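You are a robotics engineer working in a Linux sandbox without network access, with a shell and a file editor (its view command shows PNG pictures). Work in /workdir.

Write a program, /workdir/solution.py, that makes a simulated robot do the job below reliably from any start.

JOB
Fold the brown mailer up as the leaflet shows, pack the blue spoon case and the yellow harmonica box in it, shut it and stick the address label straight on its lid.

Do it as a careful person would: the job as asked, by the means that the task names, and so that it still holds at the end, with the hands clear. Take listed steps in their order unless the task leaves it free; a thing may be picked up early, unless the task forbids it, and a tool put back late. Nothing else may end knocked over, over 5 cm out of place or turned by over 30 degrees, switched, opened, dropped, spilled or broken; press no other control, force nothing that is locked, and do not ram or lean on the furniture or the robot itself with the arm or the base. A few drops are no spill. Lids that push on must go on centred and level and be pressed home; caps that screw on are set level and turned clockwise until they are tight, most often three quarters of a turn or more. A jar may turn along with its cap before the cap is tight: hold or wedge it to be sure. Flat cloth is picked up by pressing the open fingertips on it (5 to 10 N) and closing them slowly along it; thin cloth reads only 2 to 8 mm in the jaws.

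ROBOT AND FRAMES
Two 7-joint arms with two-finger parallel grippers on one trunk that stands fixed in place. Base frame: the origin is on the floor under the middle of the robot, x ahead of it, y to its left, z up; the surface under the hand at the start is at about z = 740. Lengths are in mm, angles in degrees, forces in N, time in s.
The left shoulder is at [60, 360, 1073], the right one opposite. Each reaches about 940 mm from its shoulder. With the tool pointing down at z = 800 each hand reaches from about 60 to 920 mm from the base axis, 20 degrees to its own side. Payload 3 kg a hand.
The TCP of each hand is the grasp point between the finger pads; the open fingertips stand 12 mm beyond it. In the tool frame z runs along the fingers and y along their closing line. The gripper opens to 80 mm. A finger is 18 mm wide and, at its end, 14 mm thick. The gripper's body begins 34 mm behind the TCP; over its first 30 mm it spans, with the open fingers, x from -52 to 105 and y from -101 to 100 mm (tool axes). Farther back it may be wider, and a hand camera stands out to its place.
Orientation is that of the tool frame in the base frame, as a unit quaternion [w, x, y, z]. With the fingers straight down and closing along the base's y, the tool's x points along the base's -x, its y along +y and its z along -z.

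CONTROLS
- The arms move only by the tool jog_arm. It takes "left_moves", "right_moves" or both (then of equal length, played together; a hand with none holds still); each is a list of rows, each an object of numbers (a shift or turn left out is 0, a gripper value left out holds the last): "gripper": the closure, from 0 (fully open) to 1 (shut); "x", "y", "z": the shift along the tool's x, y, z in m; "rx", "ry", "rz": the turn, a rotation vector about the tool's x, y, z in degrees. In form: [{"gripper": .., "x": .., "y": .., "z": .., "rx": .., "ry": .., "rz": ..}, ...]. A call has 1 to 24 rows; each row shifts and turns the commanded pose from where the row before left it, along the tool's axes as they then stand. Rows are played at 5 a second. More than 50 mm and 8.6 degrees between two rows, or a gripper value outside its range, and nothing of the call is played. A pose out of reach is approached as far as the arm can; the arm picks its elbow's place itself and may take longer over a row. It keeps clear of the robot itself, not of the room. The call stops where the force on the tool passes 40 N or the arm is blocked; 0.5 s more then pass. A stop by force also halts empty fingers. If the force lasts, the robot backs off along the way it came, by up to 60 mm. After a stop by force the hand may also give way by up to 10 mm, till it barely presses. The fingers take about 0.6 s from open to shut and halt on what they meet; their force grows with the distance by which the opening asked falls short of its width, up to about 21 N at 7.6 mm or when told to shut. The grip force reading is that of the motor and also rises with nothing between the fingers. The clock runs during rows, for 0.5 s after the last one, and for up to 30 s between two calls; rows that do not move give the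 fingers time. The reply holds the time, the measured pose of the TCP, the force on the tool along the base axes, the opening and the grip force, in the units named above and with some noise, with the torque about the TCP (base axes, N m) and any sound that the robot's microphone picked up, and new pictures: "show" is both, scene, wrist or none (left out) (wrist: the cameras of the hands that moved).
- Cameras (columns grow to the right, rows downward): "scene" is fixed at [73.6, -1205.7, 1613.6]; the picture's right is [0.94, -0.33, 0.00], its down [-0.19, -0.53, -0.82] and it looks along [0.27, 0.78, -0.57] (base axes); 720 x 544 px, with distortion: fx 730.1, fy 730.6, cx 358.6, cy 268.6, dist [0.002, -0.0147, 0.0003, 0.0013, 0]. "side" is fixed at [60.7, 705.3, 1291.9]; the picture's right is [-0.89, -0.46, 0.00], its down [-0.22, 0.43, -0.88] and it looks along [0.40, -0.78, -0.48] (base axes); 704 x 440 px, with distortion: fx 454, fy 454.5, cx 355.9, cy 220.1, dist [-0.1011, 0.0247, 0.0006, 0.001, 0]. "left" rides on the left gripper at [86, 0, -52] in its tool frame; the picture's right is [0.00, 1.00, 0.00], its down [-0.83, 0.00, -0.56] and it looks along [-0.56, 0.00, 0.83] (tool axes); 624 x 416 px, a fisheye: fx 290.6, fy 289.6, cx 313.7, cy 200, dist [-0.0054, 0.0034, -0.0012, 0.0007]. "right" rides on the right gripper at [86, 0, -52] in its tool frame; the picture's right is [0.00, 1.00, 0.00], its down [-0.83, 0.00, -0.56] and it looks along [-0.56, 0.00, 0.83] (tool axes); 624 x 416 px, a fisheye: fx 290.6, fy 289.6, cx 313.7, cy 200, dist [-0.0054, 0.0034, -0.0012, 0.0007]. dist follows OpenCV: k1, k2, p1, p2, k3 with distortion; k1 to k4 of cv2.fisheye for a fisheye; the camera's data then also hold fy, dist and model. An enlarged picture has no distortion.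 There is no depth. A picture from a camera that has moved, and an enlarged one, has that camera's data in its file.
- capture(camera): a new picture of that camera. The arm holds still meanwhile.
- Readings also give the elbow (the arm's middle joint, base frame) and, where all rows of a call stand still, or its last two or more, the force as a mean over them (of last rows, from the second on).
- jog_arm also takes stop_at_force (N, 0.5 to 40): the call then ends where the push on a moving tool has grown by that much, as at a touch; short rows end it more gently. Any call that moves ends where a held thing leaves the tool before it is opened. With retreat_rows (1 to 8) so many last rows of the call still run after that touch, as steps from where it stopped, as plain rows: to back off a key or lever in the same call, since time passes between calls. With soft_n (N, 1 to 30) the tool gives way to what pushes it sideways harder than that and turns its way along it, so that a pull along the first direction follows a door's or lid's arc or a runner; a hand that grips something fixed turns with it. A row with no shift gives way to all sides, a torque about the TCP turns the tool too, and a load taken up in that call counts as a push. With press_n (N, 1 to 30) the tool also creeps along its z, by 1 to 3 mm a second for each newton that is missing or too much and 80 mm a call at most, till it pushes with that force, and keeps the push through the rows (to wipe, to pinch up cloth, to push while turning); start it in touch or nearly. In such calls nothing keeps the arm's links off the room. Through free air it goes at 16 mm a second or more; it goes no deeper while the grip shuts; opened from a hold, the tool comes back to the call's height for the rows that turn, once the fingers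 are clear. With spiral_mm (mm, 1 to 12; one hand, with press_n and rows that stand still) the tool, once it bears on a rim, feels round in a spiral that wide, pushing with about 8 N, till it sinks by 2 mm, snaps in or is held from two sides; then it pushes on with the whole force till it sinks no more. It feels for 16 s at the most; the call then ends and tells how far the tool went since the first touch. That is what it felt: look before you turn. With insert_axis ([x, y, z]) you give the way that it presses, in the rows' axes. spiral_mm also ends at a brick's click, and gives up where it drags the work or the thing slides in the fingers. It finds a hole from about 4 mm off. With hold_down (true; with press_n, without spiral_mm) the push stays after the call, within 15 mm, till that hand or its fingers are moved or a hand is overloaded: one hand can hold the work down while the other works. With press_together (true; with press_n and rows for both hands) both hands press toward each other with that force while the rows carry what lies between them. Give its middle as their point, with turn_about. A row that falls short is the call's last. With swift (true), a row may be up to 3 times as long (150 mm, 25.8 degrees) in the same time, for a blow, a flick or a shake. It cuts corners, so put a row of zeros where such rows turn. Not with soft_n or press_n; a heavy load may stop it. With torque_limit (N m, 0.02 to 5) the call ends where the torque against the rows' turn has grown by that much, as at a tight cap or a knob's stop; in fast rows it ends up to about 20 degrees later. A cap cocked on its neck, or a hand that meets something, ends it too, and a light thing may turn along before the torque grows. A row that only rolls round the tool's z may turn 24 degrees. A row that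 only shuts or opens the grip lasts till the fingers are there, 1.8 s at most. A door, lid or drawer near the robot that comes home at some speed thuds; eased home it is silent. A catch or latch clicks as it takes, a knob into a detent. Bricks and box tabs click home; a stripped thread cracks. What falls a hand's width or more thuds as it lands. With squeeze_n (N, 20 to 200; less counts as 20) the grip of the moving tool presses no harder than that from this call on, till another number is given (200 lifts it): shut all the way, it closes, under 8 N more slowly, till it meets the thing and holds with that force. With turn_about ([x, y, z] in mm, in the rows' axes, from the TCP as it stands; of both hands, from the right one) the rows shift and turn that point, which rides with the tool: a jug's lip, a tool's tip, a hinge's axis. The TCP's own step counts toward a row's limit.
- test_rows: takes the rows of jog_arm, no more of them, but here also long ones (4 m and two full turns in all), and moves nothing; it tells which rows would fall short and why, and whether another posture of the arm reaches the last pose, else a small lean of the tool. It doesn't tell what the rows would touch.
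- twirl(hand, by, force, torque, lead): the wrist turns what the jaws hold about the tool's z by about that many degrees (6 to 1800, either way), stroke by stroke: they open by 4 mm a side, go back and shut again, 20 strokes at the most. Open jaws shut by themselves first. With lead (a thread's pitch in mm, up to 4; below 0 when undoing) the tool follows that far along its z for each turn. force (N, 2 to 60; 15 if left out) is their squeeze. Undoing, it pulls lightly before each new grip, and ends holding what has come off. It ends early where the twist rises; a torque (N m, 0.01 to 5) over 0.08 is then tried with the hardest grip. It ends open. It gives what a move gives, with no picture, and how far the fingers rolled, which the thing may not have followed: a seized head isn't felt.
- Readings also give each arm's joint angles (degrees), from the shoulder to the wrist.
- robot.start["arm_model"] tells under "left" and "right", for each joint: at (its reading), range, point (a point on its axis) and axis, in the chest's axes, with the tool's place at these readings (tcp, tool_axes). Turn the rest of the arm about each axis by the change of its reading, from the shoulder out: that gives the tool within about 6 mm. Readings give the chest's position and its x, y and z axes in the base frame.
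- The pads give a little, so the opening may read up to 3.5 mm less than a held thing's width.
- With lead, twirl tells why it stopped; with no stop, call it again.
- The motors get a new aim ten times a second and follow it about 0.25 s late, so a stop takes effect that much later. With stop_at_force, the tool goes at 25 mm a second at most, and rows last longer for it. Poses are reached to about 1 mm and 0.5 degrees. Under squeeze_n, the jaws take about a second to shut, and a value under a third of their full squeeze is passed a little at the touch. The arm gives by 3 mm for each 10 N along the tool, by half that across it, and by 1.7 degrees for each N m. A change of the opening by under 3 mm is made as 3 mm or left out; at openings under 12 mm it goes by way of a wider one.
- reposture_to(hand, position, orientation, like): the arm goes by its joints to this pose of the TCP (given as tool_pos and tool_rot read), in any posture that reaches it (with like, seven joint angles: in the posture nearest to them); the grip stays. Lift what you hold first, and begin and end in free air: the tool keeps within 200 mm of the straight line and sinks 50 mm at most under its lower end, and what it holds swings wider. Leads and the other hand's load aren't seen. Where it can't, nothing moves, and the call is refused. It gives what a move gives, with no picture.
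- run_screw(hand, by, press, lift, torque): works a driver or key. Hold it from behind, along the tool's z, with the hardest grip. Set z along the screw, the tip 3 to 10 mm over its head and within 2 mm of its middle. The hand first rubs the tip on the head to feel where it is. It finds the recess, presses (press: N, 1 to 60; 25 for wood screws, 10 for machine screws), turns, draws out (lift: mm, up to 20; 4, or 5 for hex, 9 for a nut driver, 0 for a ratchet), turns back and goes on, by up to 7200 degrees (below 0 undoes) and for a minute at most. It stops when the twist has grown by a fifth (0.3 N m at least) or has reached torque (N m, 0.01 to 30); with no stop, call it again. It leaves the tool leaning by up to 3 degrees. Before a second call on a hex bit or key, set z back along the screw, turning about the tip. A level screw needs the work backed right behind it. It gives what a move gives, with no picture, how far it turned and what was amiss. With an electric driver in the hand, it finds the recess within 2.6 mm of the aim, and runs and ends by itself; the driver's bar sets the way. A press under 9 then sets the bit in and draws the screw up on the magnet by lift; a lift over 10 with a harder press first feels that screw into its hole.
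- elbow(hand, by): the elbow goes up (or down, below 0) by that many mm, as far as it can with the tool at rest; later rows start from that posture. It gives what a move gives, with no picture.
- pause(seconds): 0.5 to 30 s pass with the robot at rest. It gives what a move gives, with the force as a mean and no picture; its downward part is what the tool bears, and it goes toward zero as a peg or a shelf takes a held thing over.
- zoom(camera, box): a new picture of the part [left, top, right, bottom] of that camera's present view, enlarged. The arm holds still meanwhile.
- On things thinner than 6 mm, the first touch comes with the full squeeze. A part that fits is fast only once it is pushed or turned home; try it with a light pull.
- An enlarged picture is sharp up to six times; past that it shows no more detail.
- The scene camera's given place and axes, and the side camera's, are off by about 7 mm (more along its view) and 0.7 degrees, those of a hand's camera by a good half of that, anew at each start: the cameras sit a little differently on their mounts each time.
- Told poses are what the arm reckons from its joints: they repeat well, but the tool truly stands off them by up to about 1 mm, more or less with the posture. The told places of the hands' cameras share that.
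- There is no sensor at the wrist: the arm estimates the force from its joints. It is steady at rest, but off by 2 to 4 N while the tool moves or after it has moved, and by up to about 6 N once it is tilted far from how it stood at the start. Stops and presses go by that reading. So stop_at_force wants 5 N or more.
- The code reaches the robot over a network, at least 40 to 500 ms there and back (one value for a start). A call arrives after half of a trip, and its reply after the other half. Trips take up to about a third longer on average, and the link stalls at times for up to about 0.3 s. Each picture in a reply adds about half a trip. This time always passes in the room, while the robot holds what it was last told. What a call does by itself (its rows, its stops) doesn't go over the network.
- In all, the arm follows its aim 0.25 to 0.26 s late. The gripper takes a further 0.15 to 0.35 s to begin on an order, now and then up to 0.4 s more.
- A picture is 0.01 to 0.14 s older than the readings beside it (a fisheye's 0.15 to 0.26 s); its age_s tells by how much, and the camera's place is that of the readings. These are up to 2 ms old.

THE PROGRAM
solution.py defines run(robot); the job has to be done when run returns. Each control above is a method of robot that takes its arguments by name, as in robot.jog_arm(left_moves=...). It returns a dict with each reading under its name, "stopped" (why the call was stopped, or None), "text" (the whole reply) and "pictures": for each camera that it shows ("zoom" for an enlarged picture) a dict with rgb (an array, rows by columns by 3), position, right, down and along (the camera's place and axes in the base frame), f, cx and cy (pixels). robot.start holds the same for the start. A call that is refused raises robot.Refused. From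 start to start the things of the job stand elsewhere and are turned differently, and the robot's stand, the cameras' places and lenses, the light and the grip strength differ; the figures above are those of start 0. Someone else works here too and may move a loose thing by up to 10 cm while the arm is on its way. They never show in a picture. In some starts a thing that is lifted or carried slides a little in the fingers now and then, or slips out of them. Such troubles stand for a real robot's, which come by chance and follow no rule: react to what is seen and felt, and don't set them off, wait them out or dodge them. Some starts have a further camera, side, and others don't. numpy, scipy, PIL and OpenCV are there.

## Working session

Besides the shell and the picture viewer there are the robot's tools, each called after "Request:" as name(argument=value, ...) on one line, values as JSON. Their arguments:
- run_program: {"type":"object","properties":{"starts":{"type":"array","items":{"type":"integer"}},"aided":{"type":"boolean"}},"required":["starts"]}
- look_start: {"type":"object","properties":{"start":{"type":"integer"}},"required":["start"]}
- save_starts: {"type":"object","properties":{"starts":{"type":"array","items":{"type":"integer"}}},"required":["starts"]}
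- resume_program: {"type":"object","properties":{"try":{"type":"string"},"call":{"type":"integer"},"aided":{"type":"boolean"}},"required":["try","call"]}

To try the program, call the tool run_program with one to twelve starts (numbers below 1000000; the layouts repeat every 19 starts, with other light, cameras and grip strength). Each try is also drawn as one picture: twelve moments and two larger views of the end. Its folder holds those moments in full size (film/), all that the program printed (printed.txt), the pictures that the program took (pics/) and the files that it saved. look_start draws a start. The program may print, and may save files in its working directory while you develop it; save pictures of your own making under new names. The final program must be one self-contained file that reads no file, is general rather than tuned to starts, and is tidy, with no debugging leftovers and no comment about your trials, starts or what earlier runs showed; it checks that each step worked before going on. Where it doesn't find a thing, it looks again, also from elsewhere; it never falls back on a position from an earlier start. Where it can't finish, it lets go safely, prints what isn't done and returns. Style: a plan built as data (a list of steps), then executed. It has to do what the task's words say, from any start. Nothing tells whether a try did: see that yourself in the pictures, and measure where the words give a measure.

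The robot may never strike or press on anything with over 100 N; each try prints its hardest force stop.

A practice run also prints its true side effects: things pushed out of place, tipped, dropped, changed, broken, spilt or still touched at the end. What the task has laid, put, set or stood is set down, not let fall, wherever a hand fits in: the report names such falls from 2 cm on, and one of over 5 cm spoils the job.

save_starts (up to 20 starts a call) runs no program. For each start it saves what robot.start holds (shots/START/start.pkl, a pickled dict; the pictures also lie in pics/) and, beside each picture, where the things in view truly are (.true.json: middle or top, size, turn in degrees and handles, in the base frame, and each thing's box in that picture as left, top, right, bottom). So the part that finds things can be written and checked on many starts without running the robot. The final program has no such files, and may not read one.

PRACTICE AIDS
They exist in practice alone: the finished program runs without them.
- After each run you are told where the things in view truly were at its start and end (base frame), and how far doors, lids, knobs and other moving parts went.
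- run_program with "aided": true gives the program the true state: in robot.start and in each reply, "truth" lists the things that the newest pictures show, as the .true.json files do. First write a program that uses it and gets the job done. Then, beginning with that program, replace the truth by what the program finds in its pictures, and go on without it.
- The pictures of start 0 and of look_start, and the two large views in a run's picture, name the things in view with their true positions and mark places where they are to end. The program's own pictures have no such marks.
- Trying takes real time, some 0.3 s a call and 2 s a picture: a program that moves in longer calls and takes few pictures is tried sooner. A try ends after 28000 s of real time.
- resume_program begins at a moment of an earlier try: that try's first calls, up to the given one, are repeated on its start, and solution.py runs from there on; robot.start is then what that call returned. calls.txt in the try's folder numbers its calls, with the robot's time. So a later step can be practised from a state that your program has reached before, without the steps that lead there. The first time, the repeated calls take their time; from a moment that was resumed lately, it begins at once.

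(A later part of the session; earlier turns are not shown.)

Request:
run_program(starts=[29,19,23], aided=true)

```text
start 29: the program ran to its end; ended at 143 s after 85 calls; force stops 0; side effects: sold box front is still touched; sold box lid is still touched; sold box flap is still touched; picture: runs/072_start29/film.png
truly, at the start (base frame, mm): brown mailer middle [423.0, 21.0, 741.0], turned -108.0 degrees; blue spoon case middle [384.0, 392.0, 756.0], turned -146.0 degrees; brown mailer inside top [426.0, 20.0, 743.0], turned -108.0 degrees; yellow harmonica box middle [429.0, 317.0, 757.0], turned -153.0 degrees; address label middle [398.0, -409.0, 815.0], turned -118.0 degrees; brown mailer right lid wing middle [566.0, -145.0, 741.0], turned to 0.0 degrees (shut 90.0, open 0.0); brown mailer tuck flap middle [683.0, -63.0, 741.0], turned to -0.0 degrees (shut 90.0, open 0.0); brown mailer lid middle [599.0, -36.0, 741.0], turned to 0.0 degrees (shut 90.0, open 0.0); brown mailer left inner wall middle [484.0, 210.0, 741.0], turned to 0.0 degrees (shut 90.0, open 0.0); sold tray middle [407.0, 354.0, 745.0], turned -149.0 degrees; brown mailer right back ear middle [471.0, -129.0, 741.0], turned to 0.0 degrees (shut 90.0, open 0.0); mailer leaflet middle [856.0, -1.0, 873.0], turned -94.0 degrees; brown mailer left wall top middle [474.0, 179.0, 741.0], turned to 0.0 degrees (shut 90.0, open 0.0); brown mailer back wall middle [512.0, -7.0, 741.0], turned to -0.0 degrees (shut 90.0, open 0.0); brown mailer left back ear middle [550.0, 115.0, 741.0], turned to 0.0 degrees (shut 90.0, open 0.0); brown mailer left outer wall middle [464.0, 148.0, 741.0], turned to 0.0 degrees (shut 90.0, open 0.0)
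truly, at the end (base frame, mm): brown mailer middle [409.0, -37.0, 742.0], turned -89.0 degrees; blue spoon case middle [384.0, 392.0, 756.0], turned -146.0 degrees; brown mailer inside top [413.0, -37.0, 743.0], turned -89.0 degrees; yellow harmonica box middle [429.0, 317.0, 757.0], turned -153.0 degrees; address label middle [398.0, -409.0, 815.0], turned -118.0 degrees; brown mailer lid middle [512.0, -35.0, 801.0], turned to 107.9 degrees (shut 90.0, open 0.0); brown mailer left front ear middle [339.0, 85.0, 774.0], turned to -34.4 degrees (shut 90.0, open 0.0); brown mailer back wall middle [502.0, -36.0, 741.0], turned to -0.0 degrees (shut 90.0, open 0.0); brown mailer front wall middle [356.0, -38.0, 768.0], turned to 112.9 degrees (shut 90.0, open 0.0); brown mailer left outer wall middle [406.0, 96.0, 742.0], turned to 0.7 degrees (shut 90.0, open 0.0); brown mailer left lid wing middle [510.0, 78.0, 802.0], turned to 1.3 degrees (shut 90.0, open 0.0); brown mailer tuck flap middle [488.0, -36.0, 886.0], turned to -6.0 degrees (shut 90.0, open 0.0); brown mailer left wall top middle [406.0, 129.0, 742.0], turned to 1.2 degrees (shut 90.0, open 0.0); brown mailer left back ear middle [499.0, 93.0, 742.0], turned to 1.3 degrees (shut 90.0, open 0.0); brown mailer left inner wall middle [405.0, 161.0, 744.0], turned to 1.3 degrees (shut 90.0, open 0.0); brown mailer right lid wing middle [514.0, -149.0, 803.0], turned to -1.3 degrees (shut 90.0, open 0.0)
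truly, parts that move: brown mailer right lid wing turns from 90 (shut) to 0 (open) degrees: 0 at the start, -4.6 to 0.1 on the way, -1.3 at the end; brown mailer tuck flap turns from 90 (shut) to 0 (open) degrees: -0 at the start, -6 to -0 on the way, -6 at the end; brown mailer lid turns from 90 (shut) to 0 (open) degrees: 0 at the start, 0 to 108 on the way, 107.9 at the end; brown mailer left inner wall turns from 90 (shut) to 0 (open) degrees: 0 at the start, 0 to 2.3 on the way, 1.3 at the end; brown mailer right back ear turns from 90 (shut) to 0 (open) degrees: 0 at the start, 0 to 0 on the way, 0 at the end; brown mailer left wall top turns from 90 (shut) to 0 (open) degrees: 0 at the start, 0 to 2.6 on the way, 1.2 at the end; brown mailer back wall turns from 90 (shut) to 0 (open) degrees: -0 at the start, -0 to 14.8 on the way, -0 at the end; brown mailer left back ear turns from 90 (shut) to 0 (open) degrees: 0 at the start, 0 to 3 on the way, 1.3 at the end
== 0 survey the table (call 0, 0 s)
[14] look    sup 0.96 moved(0 3|-0.0) | box(-1 1 1|0|0) 
      trims [ 2.3  0.8  2.9 -0.3 -0.4 -0. ] [ 0.9 -0.6  4.8 -0.2 -0.   0.4]
[14] the spoon case off (-0.8 -0.9 11.0|0.1) tilt 0
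[14] the harmonica box off (0.8 -2.8 12.0|0.4) tilt 0
[14] the label off (4.0 -0.9 0.0|0.2) tilt 0
== 1 lay the blank square (call 14, 18 s)
      site [424. -40.] blocked 0
[19] look    sup 0.93 moved(-0 -0|-0.0) | box(-0 1 1|0|0) 
[31] look    sup 0.97 moved(-5 -1|-2.6) | box(-1 -0 1|1|0) 
== 2 raise the front wall (call 31, 44 s)
[35] down    L(1 -139 12)F(-3 -1 12)w0 q6,-16,11 R(-1 32 18)F(4 -1 15)w60 q11,16,69 box(-1 -0 1|1|0) 
[49] load    L(1 -127 13)F(-1 -10 4)w0 q7,-15,12 R(-1 35 19)F(2 6 12)w60 q11,16,69 box(-1 5 1|1|0) 
[51] lift    L(0 -112 51)F(-1 -10 5)w0 q10,-12,18 R(-1 36 19)F(2 8 11)w60 q11,16,69 box(-1 7 1|-0|0) fron=40
[56] over    L(2 -36 27)F(-1 -2 20)w0 q-48,-34,-6 R(-1 34 18)F(3 4 13)w60 q11,16,69 box(-1 5 1|-0|0) lfear=-68 rfear=-68 fron=158
[64] look    sup 0.90 moved(-0 4|-0.3) fron~86 lfear~-37 rfear~-37 | box(-1 -0 1|-0|0) lfear=-34 rfear=-34 fron=89
      shows front 0.37 of 10083
== 3 raise the back wall (call 64, 102 s)
      site [412. -40.] blocked 0
[69] pinch   L(-75 -65 46)F(-0 -0 2)w3 q-14,60,13 R(140 23 242)F(0 -2 -0)w80 q10,4,46 box(-1 -0 2|-0|0) 
[74] look    sup 0.76 moved(0 1|-0.4) | box(-0 0 2|0|0) 
[77] roll    L(-89 -66 66)F(1 -1 1)w3 q-5,97,16 R(117 270 26)F(3 -1 1)w0 q10,35,31 box(-7 -0 35|0|12) rwing=-5 ltop=3 lbear=3 lwall=5
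[82] 68      L(-76 -49 43)F(-3 -2 2)w3 q-14,47,40 R(87 157 174)F(5 1 2)w0 q25,54,37 box(-3 -1 15|2|11) rwing=-2 lid=54 back=13 lwall=1 fron=124
raise the back wall: an arm fell short of its pose
   at ['raise_back:767', 'go:179', 'move:204']
[85] FAILED  L(-76 -52 43)F(-6 -11 5)w3 q-14,47,39 R(-27 116 62)F(9 22 18)w0 q25,2,86 box(-3 -4 2|1|0) tuck=-6 lid=108 back=-0 fron=113
Not done: raise the back wall; turn in the right ears; turn in the left ears; fold the right side; fold the left side

start 19: the program ran to its end; ended at 155 s after 96 calls; force stops 0; side effects: sold box front is still touched; sold box lid is still touched; sold box flap is still touched; picture: runs/072_start19/film.png
truly, at the start (base frame, mm): brown mailer middle [456.0, -198.0, 741.0], turned -41.0 degrees; blue spoon case middle [379.0, 305.0, 756.0], turned -179.0 degrees; brown mailer inside top [458.0, -195.0, 743.0], turned -41.0 degrees; yellow harmonica box middle [376.0, 217.0, 757.0], turned 174.0 degrees; address label middle [411.0, -522.0, 815.0], turned -59.0 degrees; label feeder middle [442.0, -503.0, 777.0], turned -59.0 degrees; brown mailer right front ear middle [492.0, -352.0, 741.0], turned to -0.0 degrees (shut 90.0, open 0.0); brown mailer right inner wall middle [605.0, -328.0, 741.0], turned to 0.0 degrees (shut 90.0, open 0.0); brown mailer right wall top middle [581.0, -307.0, 741.0], turned to 0.0 degrees (shut 90.0, open 0.0); brown mailer right outer wall middle [556.0, -285.0, 741.0], turned to 0.0 degrees (shut 90.0, open 0.0); brown mailer left lid wing middle [493.0, 18.0, 741.0], turned to 0.0 degrees (shut 90.0, open 0.0); brown mailer left back ear middle [420.0, -44.0, 741.0], turned to 0.0 degrees (shut 90.0, open 0.0); brown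 mailer front wall middle [394.0, -268.0, 741.0], turned to 0.0 degrees (shut 90.0, open 0.0); brown mailer left inner wall middle [307.0, -67.0, 741.0], turned to 0.0 degrees (shut 90.0, open 0.0); brown mailer left wall top middle [331.0, -88.0, 741.0], turned to 0.0 degrees (shut 90.0, open 0.0); brown mailer right back ear middle [613.0, -213.0, 741.0], turned to 0.0 degrees (shut 90.0, open 0.0)
truly, at the end (base frame, mm): brown mailer middle [424.0, -80.0, 741.0], turned -87.0 degrees; blue spoon case middle [379.0, 305.0, 756.0], turned -179.0 degrees; brown mailer inside top [428.0, -80.0, 743.0], turned -87.0 degrees; yellow harmonica box middle [376.0, 217.0, 757.0], turned 174.0 degrees; address label middle [411.0, -522.0, 815.0], turned -59.0 degrees; brown mailer lid middle [528.0, -74.0, 801.0], turned to 107.0 degrees (shut 90.0, open 0.0); brown mailer left front ear middle [355.0, 43.0, 772.0], turned to -22.2 degrees (shut 90.0, open 0.0); brown mailer back wall middle [517.0, -75.0, 741.0], turned to -0.0 degrees (shut 90.0, open 0.0); brown mailer front wall middle [372.0, -83.0, 768.0], turned to 114.0 degrees (shut 90.0, open 0.0); brown mailer left outer wall middle [417.0, 53.0, 742.0], turned to 0.7 degrees (shut 90.0, open 0.0); brown mailer left lid wing middle [521.0, 39.0, 803.0], turned to 1.3 degrees (shut 90.0, open 0.0); brown mailer tuck flap middle [505.0, -75.0, 886.0], turned to -4.8 degrees (shut 90.0, open 0.0); brown mailer left wall top middle [415.0, 86.0, 742.0], turned to 1.3 degrees (shut 90.0, open 0.0); brown mailer left back ear middle [509.0, 53.0, 742.0], turned to 1.3 degrees (shut 90.0, open 0.0); brown mailer left inner wall middle [413.0, 118.0, 744.0], turned to 1.3 degrees (shut 90.0, open 0.0); brown mailer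 right lid wing middle [535.0, -188.0, 803.0], turned to -1.2 degrees (shut 90.0, open 0.0)
truly, parts that move: brown mailer right front ear turns from 90 (shut) to 0 (open) degrees: -0 at the start, -48 to 0.1 on the way, -22.3 at the end; brown mailer right inner wall turns from 90 (shut) to 0 (open) degrees: 0 at the start, 0 to 0 on the way, 0 at the end; brown mailer right wall top turns from 90 (shut) to 0 (open) degrees: 0 at the start, 0 to 0.1 on the way, 0.1 at the end; brown mailer right outer wall turns from 90 (shut) to 0 (open) degrees: 0 at the start, 0 to 0.3 on the way, 0 at the end; brown mailer left lid wing turns from 90 (shut) to 0 (open) degrees: 0 at the start, 0 to 1.3 on the way, 1.3 at the end; brown mailer left back ear turns from 90 (shut) to 0 (open) degrees: 0 at the start, 0 to 5.5 on the way, 1.3 at the end; brown mailer front wall turns from 90 (shut) to 0 (open) degrees: 0 at the start, 0 to 151.9 on the way, 114 at the end; brown mailer left inner wall turns from 90 (shut) to 0 (open) degrees: 0 at the start, 0 to 2.6 on the way, 1.3 at the end
== 0 survey the table (call 0, 0 s)
[14] look    sup 0.93 moved(-0 3|0.0) | box(0 -1 1|0|0) 
      trims [ 0.7  2.6 -0.5  0.1  0.2  0.1] [-1.3  0.1  1.5  0.  -0.3 -0. ]
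[14] the spoon case off (-1.6 1.4 11.0|0.2) tilt 0
[14] the harmonica box off (1.1 -0.5 12.0|0.3) tilt 0
[14] the label off (-1.0 1.6 0.0|0.4) tilt 0
== 1 lay the blank square (call 14, 18 s)
      site [424. -80.] blocked 0
[18] look    sup 0.87 moved(0 -0|0.0) | box(-0 -1 1|0|0) 
[29] look    sup 0.95 moved(20 13|11.2) | box(1 -0 2|0|0) 
[42] look    sup 0.94 moved(3 3|1.8) | box(0 -1 2|0|0) 
== 2 raise the front wall (call 42, 61 s)
[47] down    L(1 -141 12)F(-3 -2 12)w0 q14,-24,18 R(-2 31 18)F(0 -2 13)w60 q14,9,69 box(0 -1 1|0|0) 
[58] load    L(1 -129 13)F(1 -9 0)w0 q15,-23,19 R(-3 35 18)F(-1 4 10)w60 q14,9,69 box(0 2 1|0|0) 
[60] lift    L(0 -113 51)F(1 -7 -2)w0 q18,-20,23 R(-3 36 18)F(-1 8 8)w60 q14,9,69 box(-1 5 1|0|0) fron=39
[65] over    L(1 -38 29)F(-4 -3 22)w0 q-40,-31,4 R(-2 35 18)F(-0 6 10)w60 q14,9,69 box(0 4 1|0|0) rfear=-48 fron=152 lfear=-48
[74] look    sup 0.90 moved(-0 3|0.1) fron~84 lfear~-24 rfear~-25 | box(0 -1 1|0|0) rfear=-22 fron=86 lfear=-22
      shows front 0.58 of 10409
== 3 raise the back wall (call 74, 115 s)
      site [424. -80.] blocked 0
[79] pinch   L(-76 -65 46)F(2 -0 -1)w3 q-19,57,15 R(138 12 243)F(-0 0 -1)w80 q12,5,46 box(0 -2 2|0|0) fron=90
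[84] look    sup 0.66 moved(-1 -0|-0.3) | box(2 -1 2|0|0) 
[88] roll    L(-90 -66 66)F(2 -1 -1)w3 q36,86,2 R(115 270 26)F(-1 -0 -0)w0 q13,28,35 box(-6 -0 37|0|13) lbear=6 fron=87 linne=3 ltop=3 lwall=6 rwing=-9
[93] 68      L(-76 -49 43)F(-4 -4 2)w3 q10,33,36 R(86 157 175)F(4 3 -0)w0 q28,48,41 box(-0 -2 17|1|13) lbear=1 fron=126 back=15 lwall=1 lid=50 rwing=-2
raise the back wall: an arm fell short of its pose
   at ['raise_back:767', 'go:179', 'move:204']
[96] FAILED  L(-76 -53 42)F(-7 -17 5)w3 q10,33,36 R(-29 116 62)F(6 23 16)w0 q29,-4,88 box(-1 -6 1|1|0) fron=114 back=-0 tuck=-5 lid=107
Not done: raise the back wall; turn in the right ears; turn in the left ears; fold the right side; fold the left side

start 23: the program ran to its end; ended at 242 s after 150 calls; force stops 0; side effects: sold box front is still touched; picture: runs/072_start23/film.png
truly, at the start (base frame, mm): brown mailer middle [523.0, -222.0, 741.0], turned -7.0 degrees; blue spoon case middle [559.0, 267.0, 756.0], turned 102.0 degrees; brown mailer inside top [524.0, -218.0, 743.0], turned -7.0 degrees; yellow harmonica box middle [473.0, 253.0, 757.0], turned 95.0 degrees; address label middle [430.0, -492.0, 815.0], turned -96.0 degrees; label feeder middle [465.0, -496.0, 777.0], turned -96.0 degrees; sold tray middle [516.0, 260.0, 745.0], turned 99.0 degrees; brown mailer tuck flap middle [556.0, 50.0, 741.0], turned to -0.0 degrees (shut 90.0, open 0.0); brown mailer front wall middle [512.0, -315.0, 741.0], turned to 0.0 degrees (shut 90.0, open 0.0); brown mailer lid middle [546.0, -38.0, 741.0], turned to 0.0 degrees (shut 90.0, open 0.0); brown mailer right front ear middle [640.0, -329.0, 741.0], turned to -0.0 degrees (shut 90.0, open 0.0); brown mailer left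 lid wing middle [433.0, -23.0, 741.0], turned to 0.0 degrees (shut 90.0, open 0.0); brown mailer right lid wing middle [659.0, -50.0, 741.0], turned to 0.0 degrees (shut 90.0, open 0.0); brown mailer left front ear middle [385.0, -298.0, 741.0], turned to -0.0 degrees (shut 90.0, open 0.0); brown mailer right outer wall middle [655.0, -238.0, 741.0], turned to 0.0 degrees (shut 90.0, open 0.0); brown mailer right wall top middle [688.0, -242.0, 741.0], turned to 0.0 degrees (shut 90.0, open 0.0)
truly, at the end (base frame, mm): brown mailer middle [521.0, -69.0, 742.0], turned -89.0 degrees; blue spoon case middle [559.0, 267.0, 756.0], turned 102.0 degrees; brown mailer inside top [525.0, -69.0, 743.0], turned -89.0 degrees; yellow harmonica box middle [473.0, 253.0, 757.0], turned 95.0 degrees; address label middle [430.0, -492.0, 815.0], turned -96.0 degrees; brown mailer left front ear middle [445.0, 57.0, 770.0], turned to -20.7 degrees (shut 90.0, open 0.0); brown mailer front wall middle [456.0, -70.0, 771.0], turned to 89.0 degrees (shut 90.0, open 0.0); brown mailer left outer wall middle [519.0, 64.0, 742.0], turned to 0.7 degrees (shut 90.0, open 0.0); brown mailer left wall top middle [519.0, 97.0, 742.0], turned to 1.1 degrees (shut 90.0, open 0.0); brown mailer left inner wall middle [519.0, 129.0, 744.0], turned to 1.2 degrees (shut 90.0, open 0.0); brown mailer left back ear middle [598.0, 60.0, 766.0], turned to 0.2 degrees (shut 90.0, open 0.0); brown mailer back wall middle [600.0, -68.0, 767.0], turned to 58.2 degrees (shut 90.0, open 0.0); brown mailer right front ear middle [486.0, -169.0, 771.0], turned to 91.0 degrees (shut 90.0, open 0.0); brown mailer right lid wing middle [657.0, -181.0, 842.0], turned to -0.2 degrees (shut 90.0, open 0.0);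 brown mailer right back ear middle [577.0, -167.0, 781.0], turned to 91.9 degrees (shut 90.0, open 0.0); brown mailer left lid wing middle [655.0, 47.0, 842.0], turned to -0.1 degrees (shut 90.0, open 0.0)
truly, parts that move: brown mailer tuck flap turns from 90 (shut) to 0 (open) degrees: -0 at the start, -0 to 1 on the way, 0.9 at the end; brown mailer front wall turns from 90 (shut) to 0 (open) degrees: 0 at the start, 0 to 151 on the way, 89 at the end; brown mailer lid turns from 90 (shut) to 0 (open) degrees: 0 at the start, -36.9 to 58.7 on the way, -6.9 at the end; brown mailer right front ear turns from 90 (shut) to 0 (open) degrees: -0 at the start, -44.9 to 158.5 on the way, 91 at the end; brown mailer left lid wing turns from 90 (shut) to 0 (open) degrees: 0 at the start, -0.1 to 1.3 on the way, -0.1 at the end; brown mailer right lid wing turns from 90 (shut) to 0 (open) degrees: 0 at the start, -10.1 to 0.2 on the way, -0.2 at the end; brown mailer left front ear turns from 90 (shut) to 0 (open) degrees: -0 at the start, -44.9 to -0 on the way, -20.7 at the end; brown mailer right outer wall turns from 90 (shut) to 0 (open) degrees: 0 at the start, 0 to 0.2 on the way, 0.1 at the end
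|1|0) 
[57] look    sup 0.98 moved(8 4|4.9) | box(0 -0 1|0|0) 
[69] look    sup 0.97 moved(1 1|0.7) | box(1 -0 2|0|0) 
== 2 raise the front wall (call 69, 94 s)
[73] down    L(2 -140 12)F(2 -0 4)w0 q15,-25,18 R(-2 31 18)F(3 -4 17)w60 q-2,19,76 box(1 -0 1|0|0) 
[80] load    L(1 -128 13)F(2 -10 1)w0 q15,-24,19 R(-2 34 18)F(0 4 12)w60 q-2,19,75 box(0 3 1|0|0) 
[82] lift    L(2 -113 51)F(1 -8 -1)w0 q19,-20,24 R(-2 35 18)F(0 8 12)w60 q-2,19,75 box(0 5 1|0|0) fron=40
[87] over    L(2 -37 30)F(-4 -4 19)w0 q-39,-39,3 R(-2 34 18)F(2 5 11)w60 q-2,19,75 box(1 4 1|0|0) fron=151 rfear=-45 lfear=-45
[95] look    sup 0.95 moved(0 2|0.5) fron~83 | box(1 -0 1|-0|0) fron=85 rfear=-21 lfear=-21
      shows front 0.45 of 10502
== 3 raise the back wall (call 95, 141 s)
      site [424. -68.] blocked 0
[100] pinch   L(-75 -64 48)F(2 -1 -0)w3 q-8,44,14 R(138 14 243)F(0 1 1)w80 q-4,-1,46 box(1 -0 2|-0|0) fron=90
[104] look    sup 0.71 moved(-0 1|-0.1) | box(1 -1 2|0|0) 
[107] roll    L(-88 -65 67)F(0 -0 -1)w3 q13,90,11 R(115 269 26)F(0 1 -1)w0 q-2,44,38 box(-4 -2 37|0|14) fron=88 rwing=-10 lwall=6 ltop=3 lbear=6 linne=3
[112] 68      L(-75 -49 44)F(-2 -1 2)w3 q-1,40,38 R(86 157 174)F(3 3 0)w0 q8,57,42 box(-1 -3 16|1|13) fron=125 lid=49 rwing=-1 lwall=1 back=15 lbear=1
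[115] wedge   L(-76 -50 44)F(-6 -6 3)w3 q-2,39,39 R(-30 111 56)F(5 14 13)w0 q13,10,86 box(-2 -3 1|2|0) fron=114 lid=35 back=55
[119] over    L(-74 -76 47)F(-1 -9 0)w3 q3,43,-6 R(-31 42 47)F(4 13 17)w0 q14,9,57 box(1 -4 1|0|0) fron=80 lid=-37 back=131
[126] look    sup 0.70 moved(1 -1|-0.3) back~65 lid~-6 tuck~3 | box(2 0 2|0|0) fron=89 lid=-7 back=66
      shows back 0.72 of 16986
== 4 turn in the right ears (call 126, 199 s)
      site [520. -68.] blocked 0
[131] look    sup 0.67 moved(-1 0|0.3) back~64 tuck~4 | box(2 1 2|1|0) 
[137] ear     L(-73 -64 48)F(1 1 -0)w3 q-6,35,16 R(67 57 45)F(0 -1 1)w0 q-10,22,25 box(2 1 2|1|0) back=56 rbear=160
[144] ear     L(-73 -65 48)F(-0 1 -1)w3 q-6,35,15 R(69 -32 48)F(1 0 -0)w0 q20,6,12 box(2 1 2|1|0) rfear=158 rbear=92
[149] look    sup 0.58 moved(1 1|-0.1) back~59 lid~-7 tuck~1 | box(1 -0 2|1|0) rfear=91
      shows right back ear 0.72 of 1925
      shows right front ear -0.00 of 770
turn in the right ears: the right front ear is not turned in
   at ['fold_ears:810', 'require:40']
[150] FAILED  L(-74 -66 48)F(0 -1 -1)w3 q-6,35,15 R(137 17 243)F(1 -1 1)w80 q28,0,47 box(1 -0 2|1|0) 
Not done: turn in the right ears; turn in the left ears; fold the right side; fold the left side
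```

```bash
cd /workdir && ls && ls v2 src dev && wc -l v2/*.py && cat v2/a_head.py v2/b_arms.py
```

```text
b.sh
dev
ed.py
mk.py
pics
rect_leaf.py
runs
shots
solution.py
src
start0
summ.py
v2
dev:
base.py
col.py
dry.py
e1.py
e2.py
e3.py
e4.py
e5.py
geo.py
kin.py
lab_ik.py
mont.py
ortho.py
pairs.py
tops.py
tr.py
v1.py
v2.py
vis.py

src:
a_motion.py
b_frame.py
dev_lab.py
s1.py
s2.py
s3.py
s4.py
s5.py
s6.py
s7.py
t1.py
t2.py
t3.py
t4.py
t5.py
t6.py
t7.py
t8.py
t9.py

v2:
a_head.py
b_arms.py
c_sight.py
d_job.py
e_fold.py
h_plan.py
z_dev.py
  126 v2/a_head.py
  157 v2/b_arms.py
  237 v2/c_sight.py
  104 v2/d_job.py
  262 v2/e_fold.py
   37 v2/h_plan.py
   72 v2/z_dev.py
  995 total
"""Fold the mailer, pack the spoon case and the harmonica box, shut it and label it.

Lengths are in mm, angles in degrees. Places on the mailer are given in its own frame: u along
its length (to the right as seen from its front), v toward its lid, z above the table. Moves are
written for the right side; `side` -1 mirrors them for the left hand.
"""
import copy
import itertools
import math
import re
from collections import namedtuple

import cv2
import numpy as np
from scipy.optimize import least_squares
from scipy.spatial.transform import Rotation

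LEFT, RIGHT = -1, 1
NAME = {LEFT: "left", RIGHT: "right"}
UP = np.array([0.0, 0.0, 1.0])
TABLE = 740.0       # height of the table top
TIP = 12.0          # the fingertips stand this far beyond the TCP
TCP = (0, 0, 0)
BOARD = 2.8         # thickness of the card
HINGE = 60.4        # height of the lid's crease on the folded box
RIM = 61.8          # height of its walls
TRAY = 5.0          # height of the tray's floor
FEEDER = 75.0       # height of the label on its feeder
SQUARE = -90.0      # the turn at which the mailer's front faces the robot

Pose = namedtuple("Pose", "p R width")


class Trouble(Exception):
    """A step did not do what it should."""


def require(condition, complaint):
    if not condition:
        raise Trouble(complaint)


# ---------------------------------------------------------------- geometry

def sin(deg):
    return np.sin(np.radians(deg))


def cos(deg):
    return np.cos(np.radians(deg))


def turn(x=0.0, y=0.0, z=0.0):
    """Rotation matrix of a rotation vector."""
    return cv2.Rodrigues(np.radians([x, y, z]))[0]


def turn_of(R):
    return Rotation.from_matrix(R).as_rotvec(degrees=True)


def wrap(deg, period=360.0):
    return (deg + period / 2) % period - period / 2


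def span(first, last, step):
    return np.linspace(first, last, max(1, math.ceil(abs(last - first) / step - 1e-9)) + 1)


def arc(centre, radius, angle, sign=1):
    return centre[0] + sign * radius * cos(angle), centre[1] + radius * sin(angle)


def attitude(camera, lean=(0.0, 0.0)):
    """Fingers down, the hand's camera toward the azimuth `camera`, the wrist leant along `lean`."""
    return turn(-lean[1], lean[0]) @ turn(z=camera) @ np.diag([1.0, -1.0, -1.0])


class Frame:
    """A place and a turn on the table."""

    def __init__(self, x, y, yaw, z=0.0):
        self.origin = np.array([x, y, TABLE + z])
        self.R = turn(z=yaw)

    @property
    def yaw(self):
        return math.degrees(math.atan2(self.R[1, 0], self.R[0, 0]))

    def world(self, point):
        return self.origin + np.asarray(point, float) @ self.R.T

    def local(self, point):
        return (point - self.origin) @ self.R

    def at(self, u, v, z=0.0, yaw=0.0):
        other = copy.copy(self)
        other.origin, other.R = self.world((u, v, z)), self.R @ turn(z=yaw)
        return other

    def toward(self, other, part):
        return self.at(*self.local(other.origin) * part, wrap(other.yaw - self.yaw) * part)

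    def near(self, other, mm, deg):
        return np.linalg.norm(self.origin - other.origin) <= mm and abs(wrap(self.yaw - other.yaw)) <= deg

    def tipped(self, about, u=0.0, v=0.0):
        """This frame turned round its point `about` by so many degrees about u and v."""
        other = copy.copy(self)
        other.R = self.R @ turn(u, v)
        other.origin = self.world(about) - other.R @ np.asarray(about, float)
        return other

    def tool(self, side, point, camera, lean=(0, 0), width=None, contact=(0, 0, TIP)):
        """The tool pose that puts the tool's point `contact` at `point`."""
        R = attitude(camera, lean)
        p = np.asarray(point, float) - R @ contact
        if side == LEFT:
            p, R = p * [-1, 1, 1], np.diag([-1, 1, 1]) @ R @ np.diag([1, -1, 1])
        return Pose(self.world(p), self.R @ R, width)

    def carry(self, pose, other):
        """Where a pose goes when this frame goes to the other."""
        return Pose(other.world(self.local(pose.p)), other.R @ self.R.T @ pose.R, pose.width)


# ---------------------------------------------------------------- arms

class Arms:
    """Turns lists of tool poses into jog rows, and keeps the pose at which each hand aims."""

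    def __init__(self, robot):
        self.robot = robot
        self.state = robot.start
        self.aim = {side: self.pose(side) for side in NAME}

    def pose(self, side):
        w, x, y, z = self.state[NAME[side] + "_tool_rot"]
        return Pose(np.array(self.state[NAME[side] + "_tool_pos"], float),
                    Rotation.from_quat([x, y, z, w]).as_matrix(), self.state[NAME[side] + "_width"])

    def force(self, side):
        return np.array(self.state[NAME[side] + "_contact_force"], float)

    def call(self, control, **arguments):
        try:
            reply = getattr(self.robot, control)(**arguments)
        except self.robot.Refused as refusal:
            self.settle(NAME)
            raise Trouble(f"{control} was refused: {refusal}") from refusal
        if "left_tool_pos" in reply:
            self.state = reply
        return reply

    def wait(self, seconds):
        self.call("pause", seconds=seconds)

    def joints(self, side):
        return np.array(self.state[NAME[side] + "_joint angles"], float)

    def raise_elbow(self, side):
        """The elbow wanders as the hand turns; this brings it back over the arm."""
        if abs(self.joints(side)[2]) > 10:
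            self.call("elbow", hand=NAME[side], by=200)

    def untwist(self, side, goal):
        """Go by the joints to a pose high in free air, if the arm has wound itself into a poor posture."""
        if max(abs(self.joints(side)[[2, 4]])) > 70:
            x, y, z, w = Rotation.from_matrix(goal.R).as_quat()
            self.call("reposture_to", hand=NAME[side], position=goal.p.tolist(), orientation=[w, x, y, z],
                      like=[20, 0, 0, 135, 0, 45, -70])
            self.settle([side])

    def settle(self, sides):
        """After a stop the hands aim where they stand."""
        self.aim.update({side: self.pose(side)._replace(width=None) for side in sides})

    def go(self, side, *poses, **options):
        self.move({side: poses}, **options)

    def grip(self, side, width):
        self.go(side, self.aim[side]._replace(width=width))

    def shifted(self, side, shift, width=None):
        return Pose(self.aim[side].p + shift, self.aim[side].R, width)

    def move(self, paths, step=45.0, carrying=False):
        """Play the paths ({side: [Pose]}) together, at most `step` mm a row."""
        stops = self.stops(paths, step)
        done, count, halts = 0, len(next(iter(stops.values()))), 0
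        while done < count:
            size = math.ceil((count - done) / math.ceil((count - done) / 24))
            reply = self.call("jog_arm", **{NAME[side] + "_moves": [self.row(side, stop) for stop in way[done:done + size]]
                                            for side, way in stops.items()})
            why = reply["stopped"]
            miss = max(np.linalg.norm(self.pose(side).p - self.aim[side].p) for side in paths)
            if why or miss > 16 or "out of reach" in reply["text"]:
                self.settle(paths)
                halts += 1
                row = re.search(r"in row (\d+)", reply["text"])
                if why and row and "left the tool" in why and not carrying and halts < 5:
                    done += int(row.group(1)) - 1       # card slid off a pad that only pushed it
                    continue
                require(not why and miss <= 16, why or "an arm fell short of its pose")
            done += size

    def stops(self, paths, step):
        stops, last = {side: [] for side in paths}, dict(self.aim)
        for i in range(max(map(len, paths.values()))):
            goals = {side: path[min(i, len(path) - 1)] for side, path in paths.items()}
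            turns = {side: turn_of(last[side].R.T @ goal.R) for side, goal in goals.items()}
            rows = max(max(np.linalg.norm(goal.p - last[side].p) / step, np.linalg.norm(turns[side]) / 8.0)
                       for side, goal in goals.items())
            rows = max(1, math.ceil(rows - 1e-6))
            for side, goal in goals.items():
                p, R, _ = last[side]
                stops[side] += [Pose(p + (goal.p - p) * k / rows, R @ turn(*turns[side] * k / rows), goal.width)
                                for k in range(1, rows + 1)]
            last.update(goals)
        return stops

    def row(self, side, goal):
        at = self.aim[side]
        numbers = np.r_[at.R.T @ (goal.p - at.p) / 1000, turn_of(at.R.T @ goal.R)]
        row = dict(zip(("x", "y", "z", "rx", "ry", "rz"), map(float, numbers)))
        if goal.width is not None:
            row["gripper"] = float(np.clip(1 - goal.width / 80, 0, 1))
        self.aim[side] = goal
        return row

    @staticmethod
    def swing(side, start, goal):
        """A straight path on which the wrist rolls the way that its last joint allows."""
        def split(R):
            axis = np.cross(-UP, R[:, 2])
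            size = np.linalg.norm(axis)
            tilt = axis / (size + 1e-12) * math.degrees(math.atan2(size, -R[2, 2]))
            x = turn(*-tilt) @ R[:, 0]
            roll = side * math.degrees(math.atan2(-x[1], -x[0]))
            return np.r_[tilt, 180 + side * (wrap(roll - 80) + 80)]

        a, b = split(start.R), split(goal.R)
        return [Pose(start.p + (goal.p - start.p) * part, turn(*mix[:3]) @ attitude(mix[3]), goal.width)
                for part in span(0, 1, 1 / 6)[1:] for mix in [a + (b - a) * part]]

    def travel(self, goals, height, **options):
        """Up to the height over the table, across, and down to the goals ({side: Pose})."""
        def aloft(pose):
            return pose._replace(p=np.r_[pose.p[:2], max(pose.p[2], TABLE + height)])

        tops = {side: aloft(self.shifted(side, 0)) for side in goals}
        self.move({side: [tops[side], *self.swing(side, tops[side], aloft(goal)), goal]
                   for side, goal in goals.items()}, **options)
        for side in goals:
            self.raise_elbow(side)

    def rise(self, goals):
        """Go up to poses high in free air ({side: Pose}), and end there in a good posture."""
        try:
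            self.travel(goals, 150)
        except Trouble:
            require(all(self.pose(side).p[2] > TABLE + 130 for side in goals), "a hand cannot rise")
        for side, goal in goals.items():
            self.untwist(side, goal)
        if any(self.aim[side].width is None for side in goals):
            self.travel(goals, 150)

    def press(self, poses, newtons):
        """Bring the tools down on what lies at the poses ({side: Pose}) till each bears so many newtons."""
        def sunk(depths):
            return {side: [pose._replace(p=pose.p - UP * depths[side])] for side, pose in poses.items()}

        self.move(sunk(dict.fromkeys(poses, -4)), step=8)
        idle = {side: self.force(side)[2] for side in poses}
        depths = dict.fromkeys(poses, 1.0)
        for _ in range(3):
            self.move(sunk(depths), step=1)
            lack = {side: newtons - self.force(side)[2] + idle[side] for side in poses}
            if max(map(abs, lack.values())) < 1.5:
                break
            depths = {side: depths[side] + lack[side] / 3.3 for side in poses}
```

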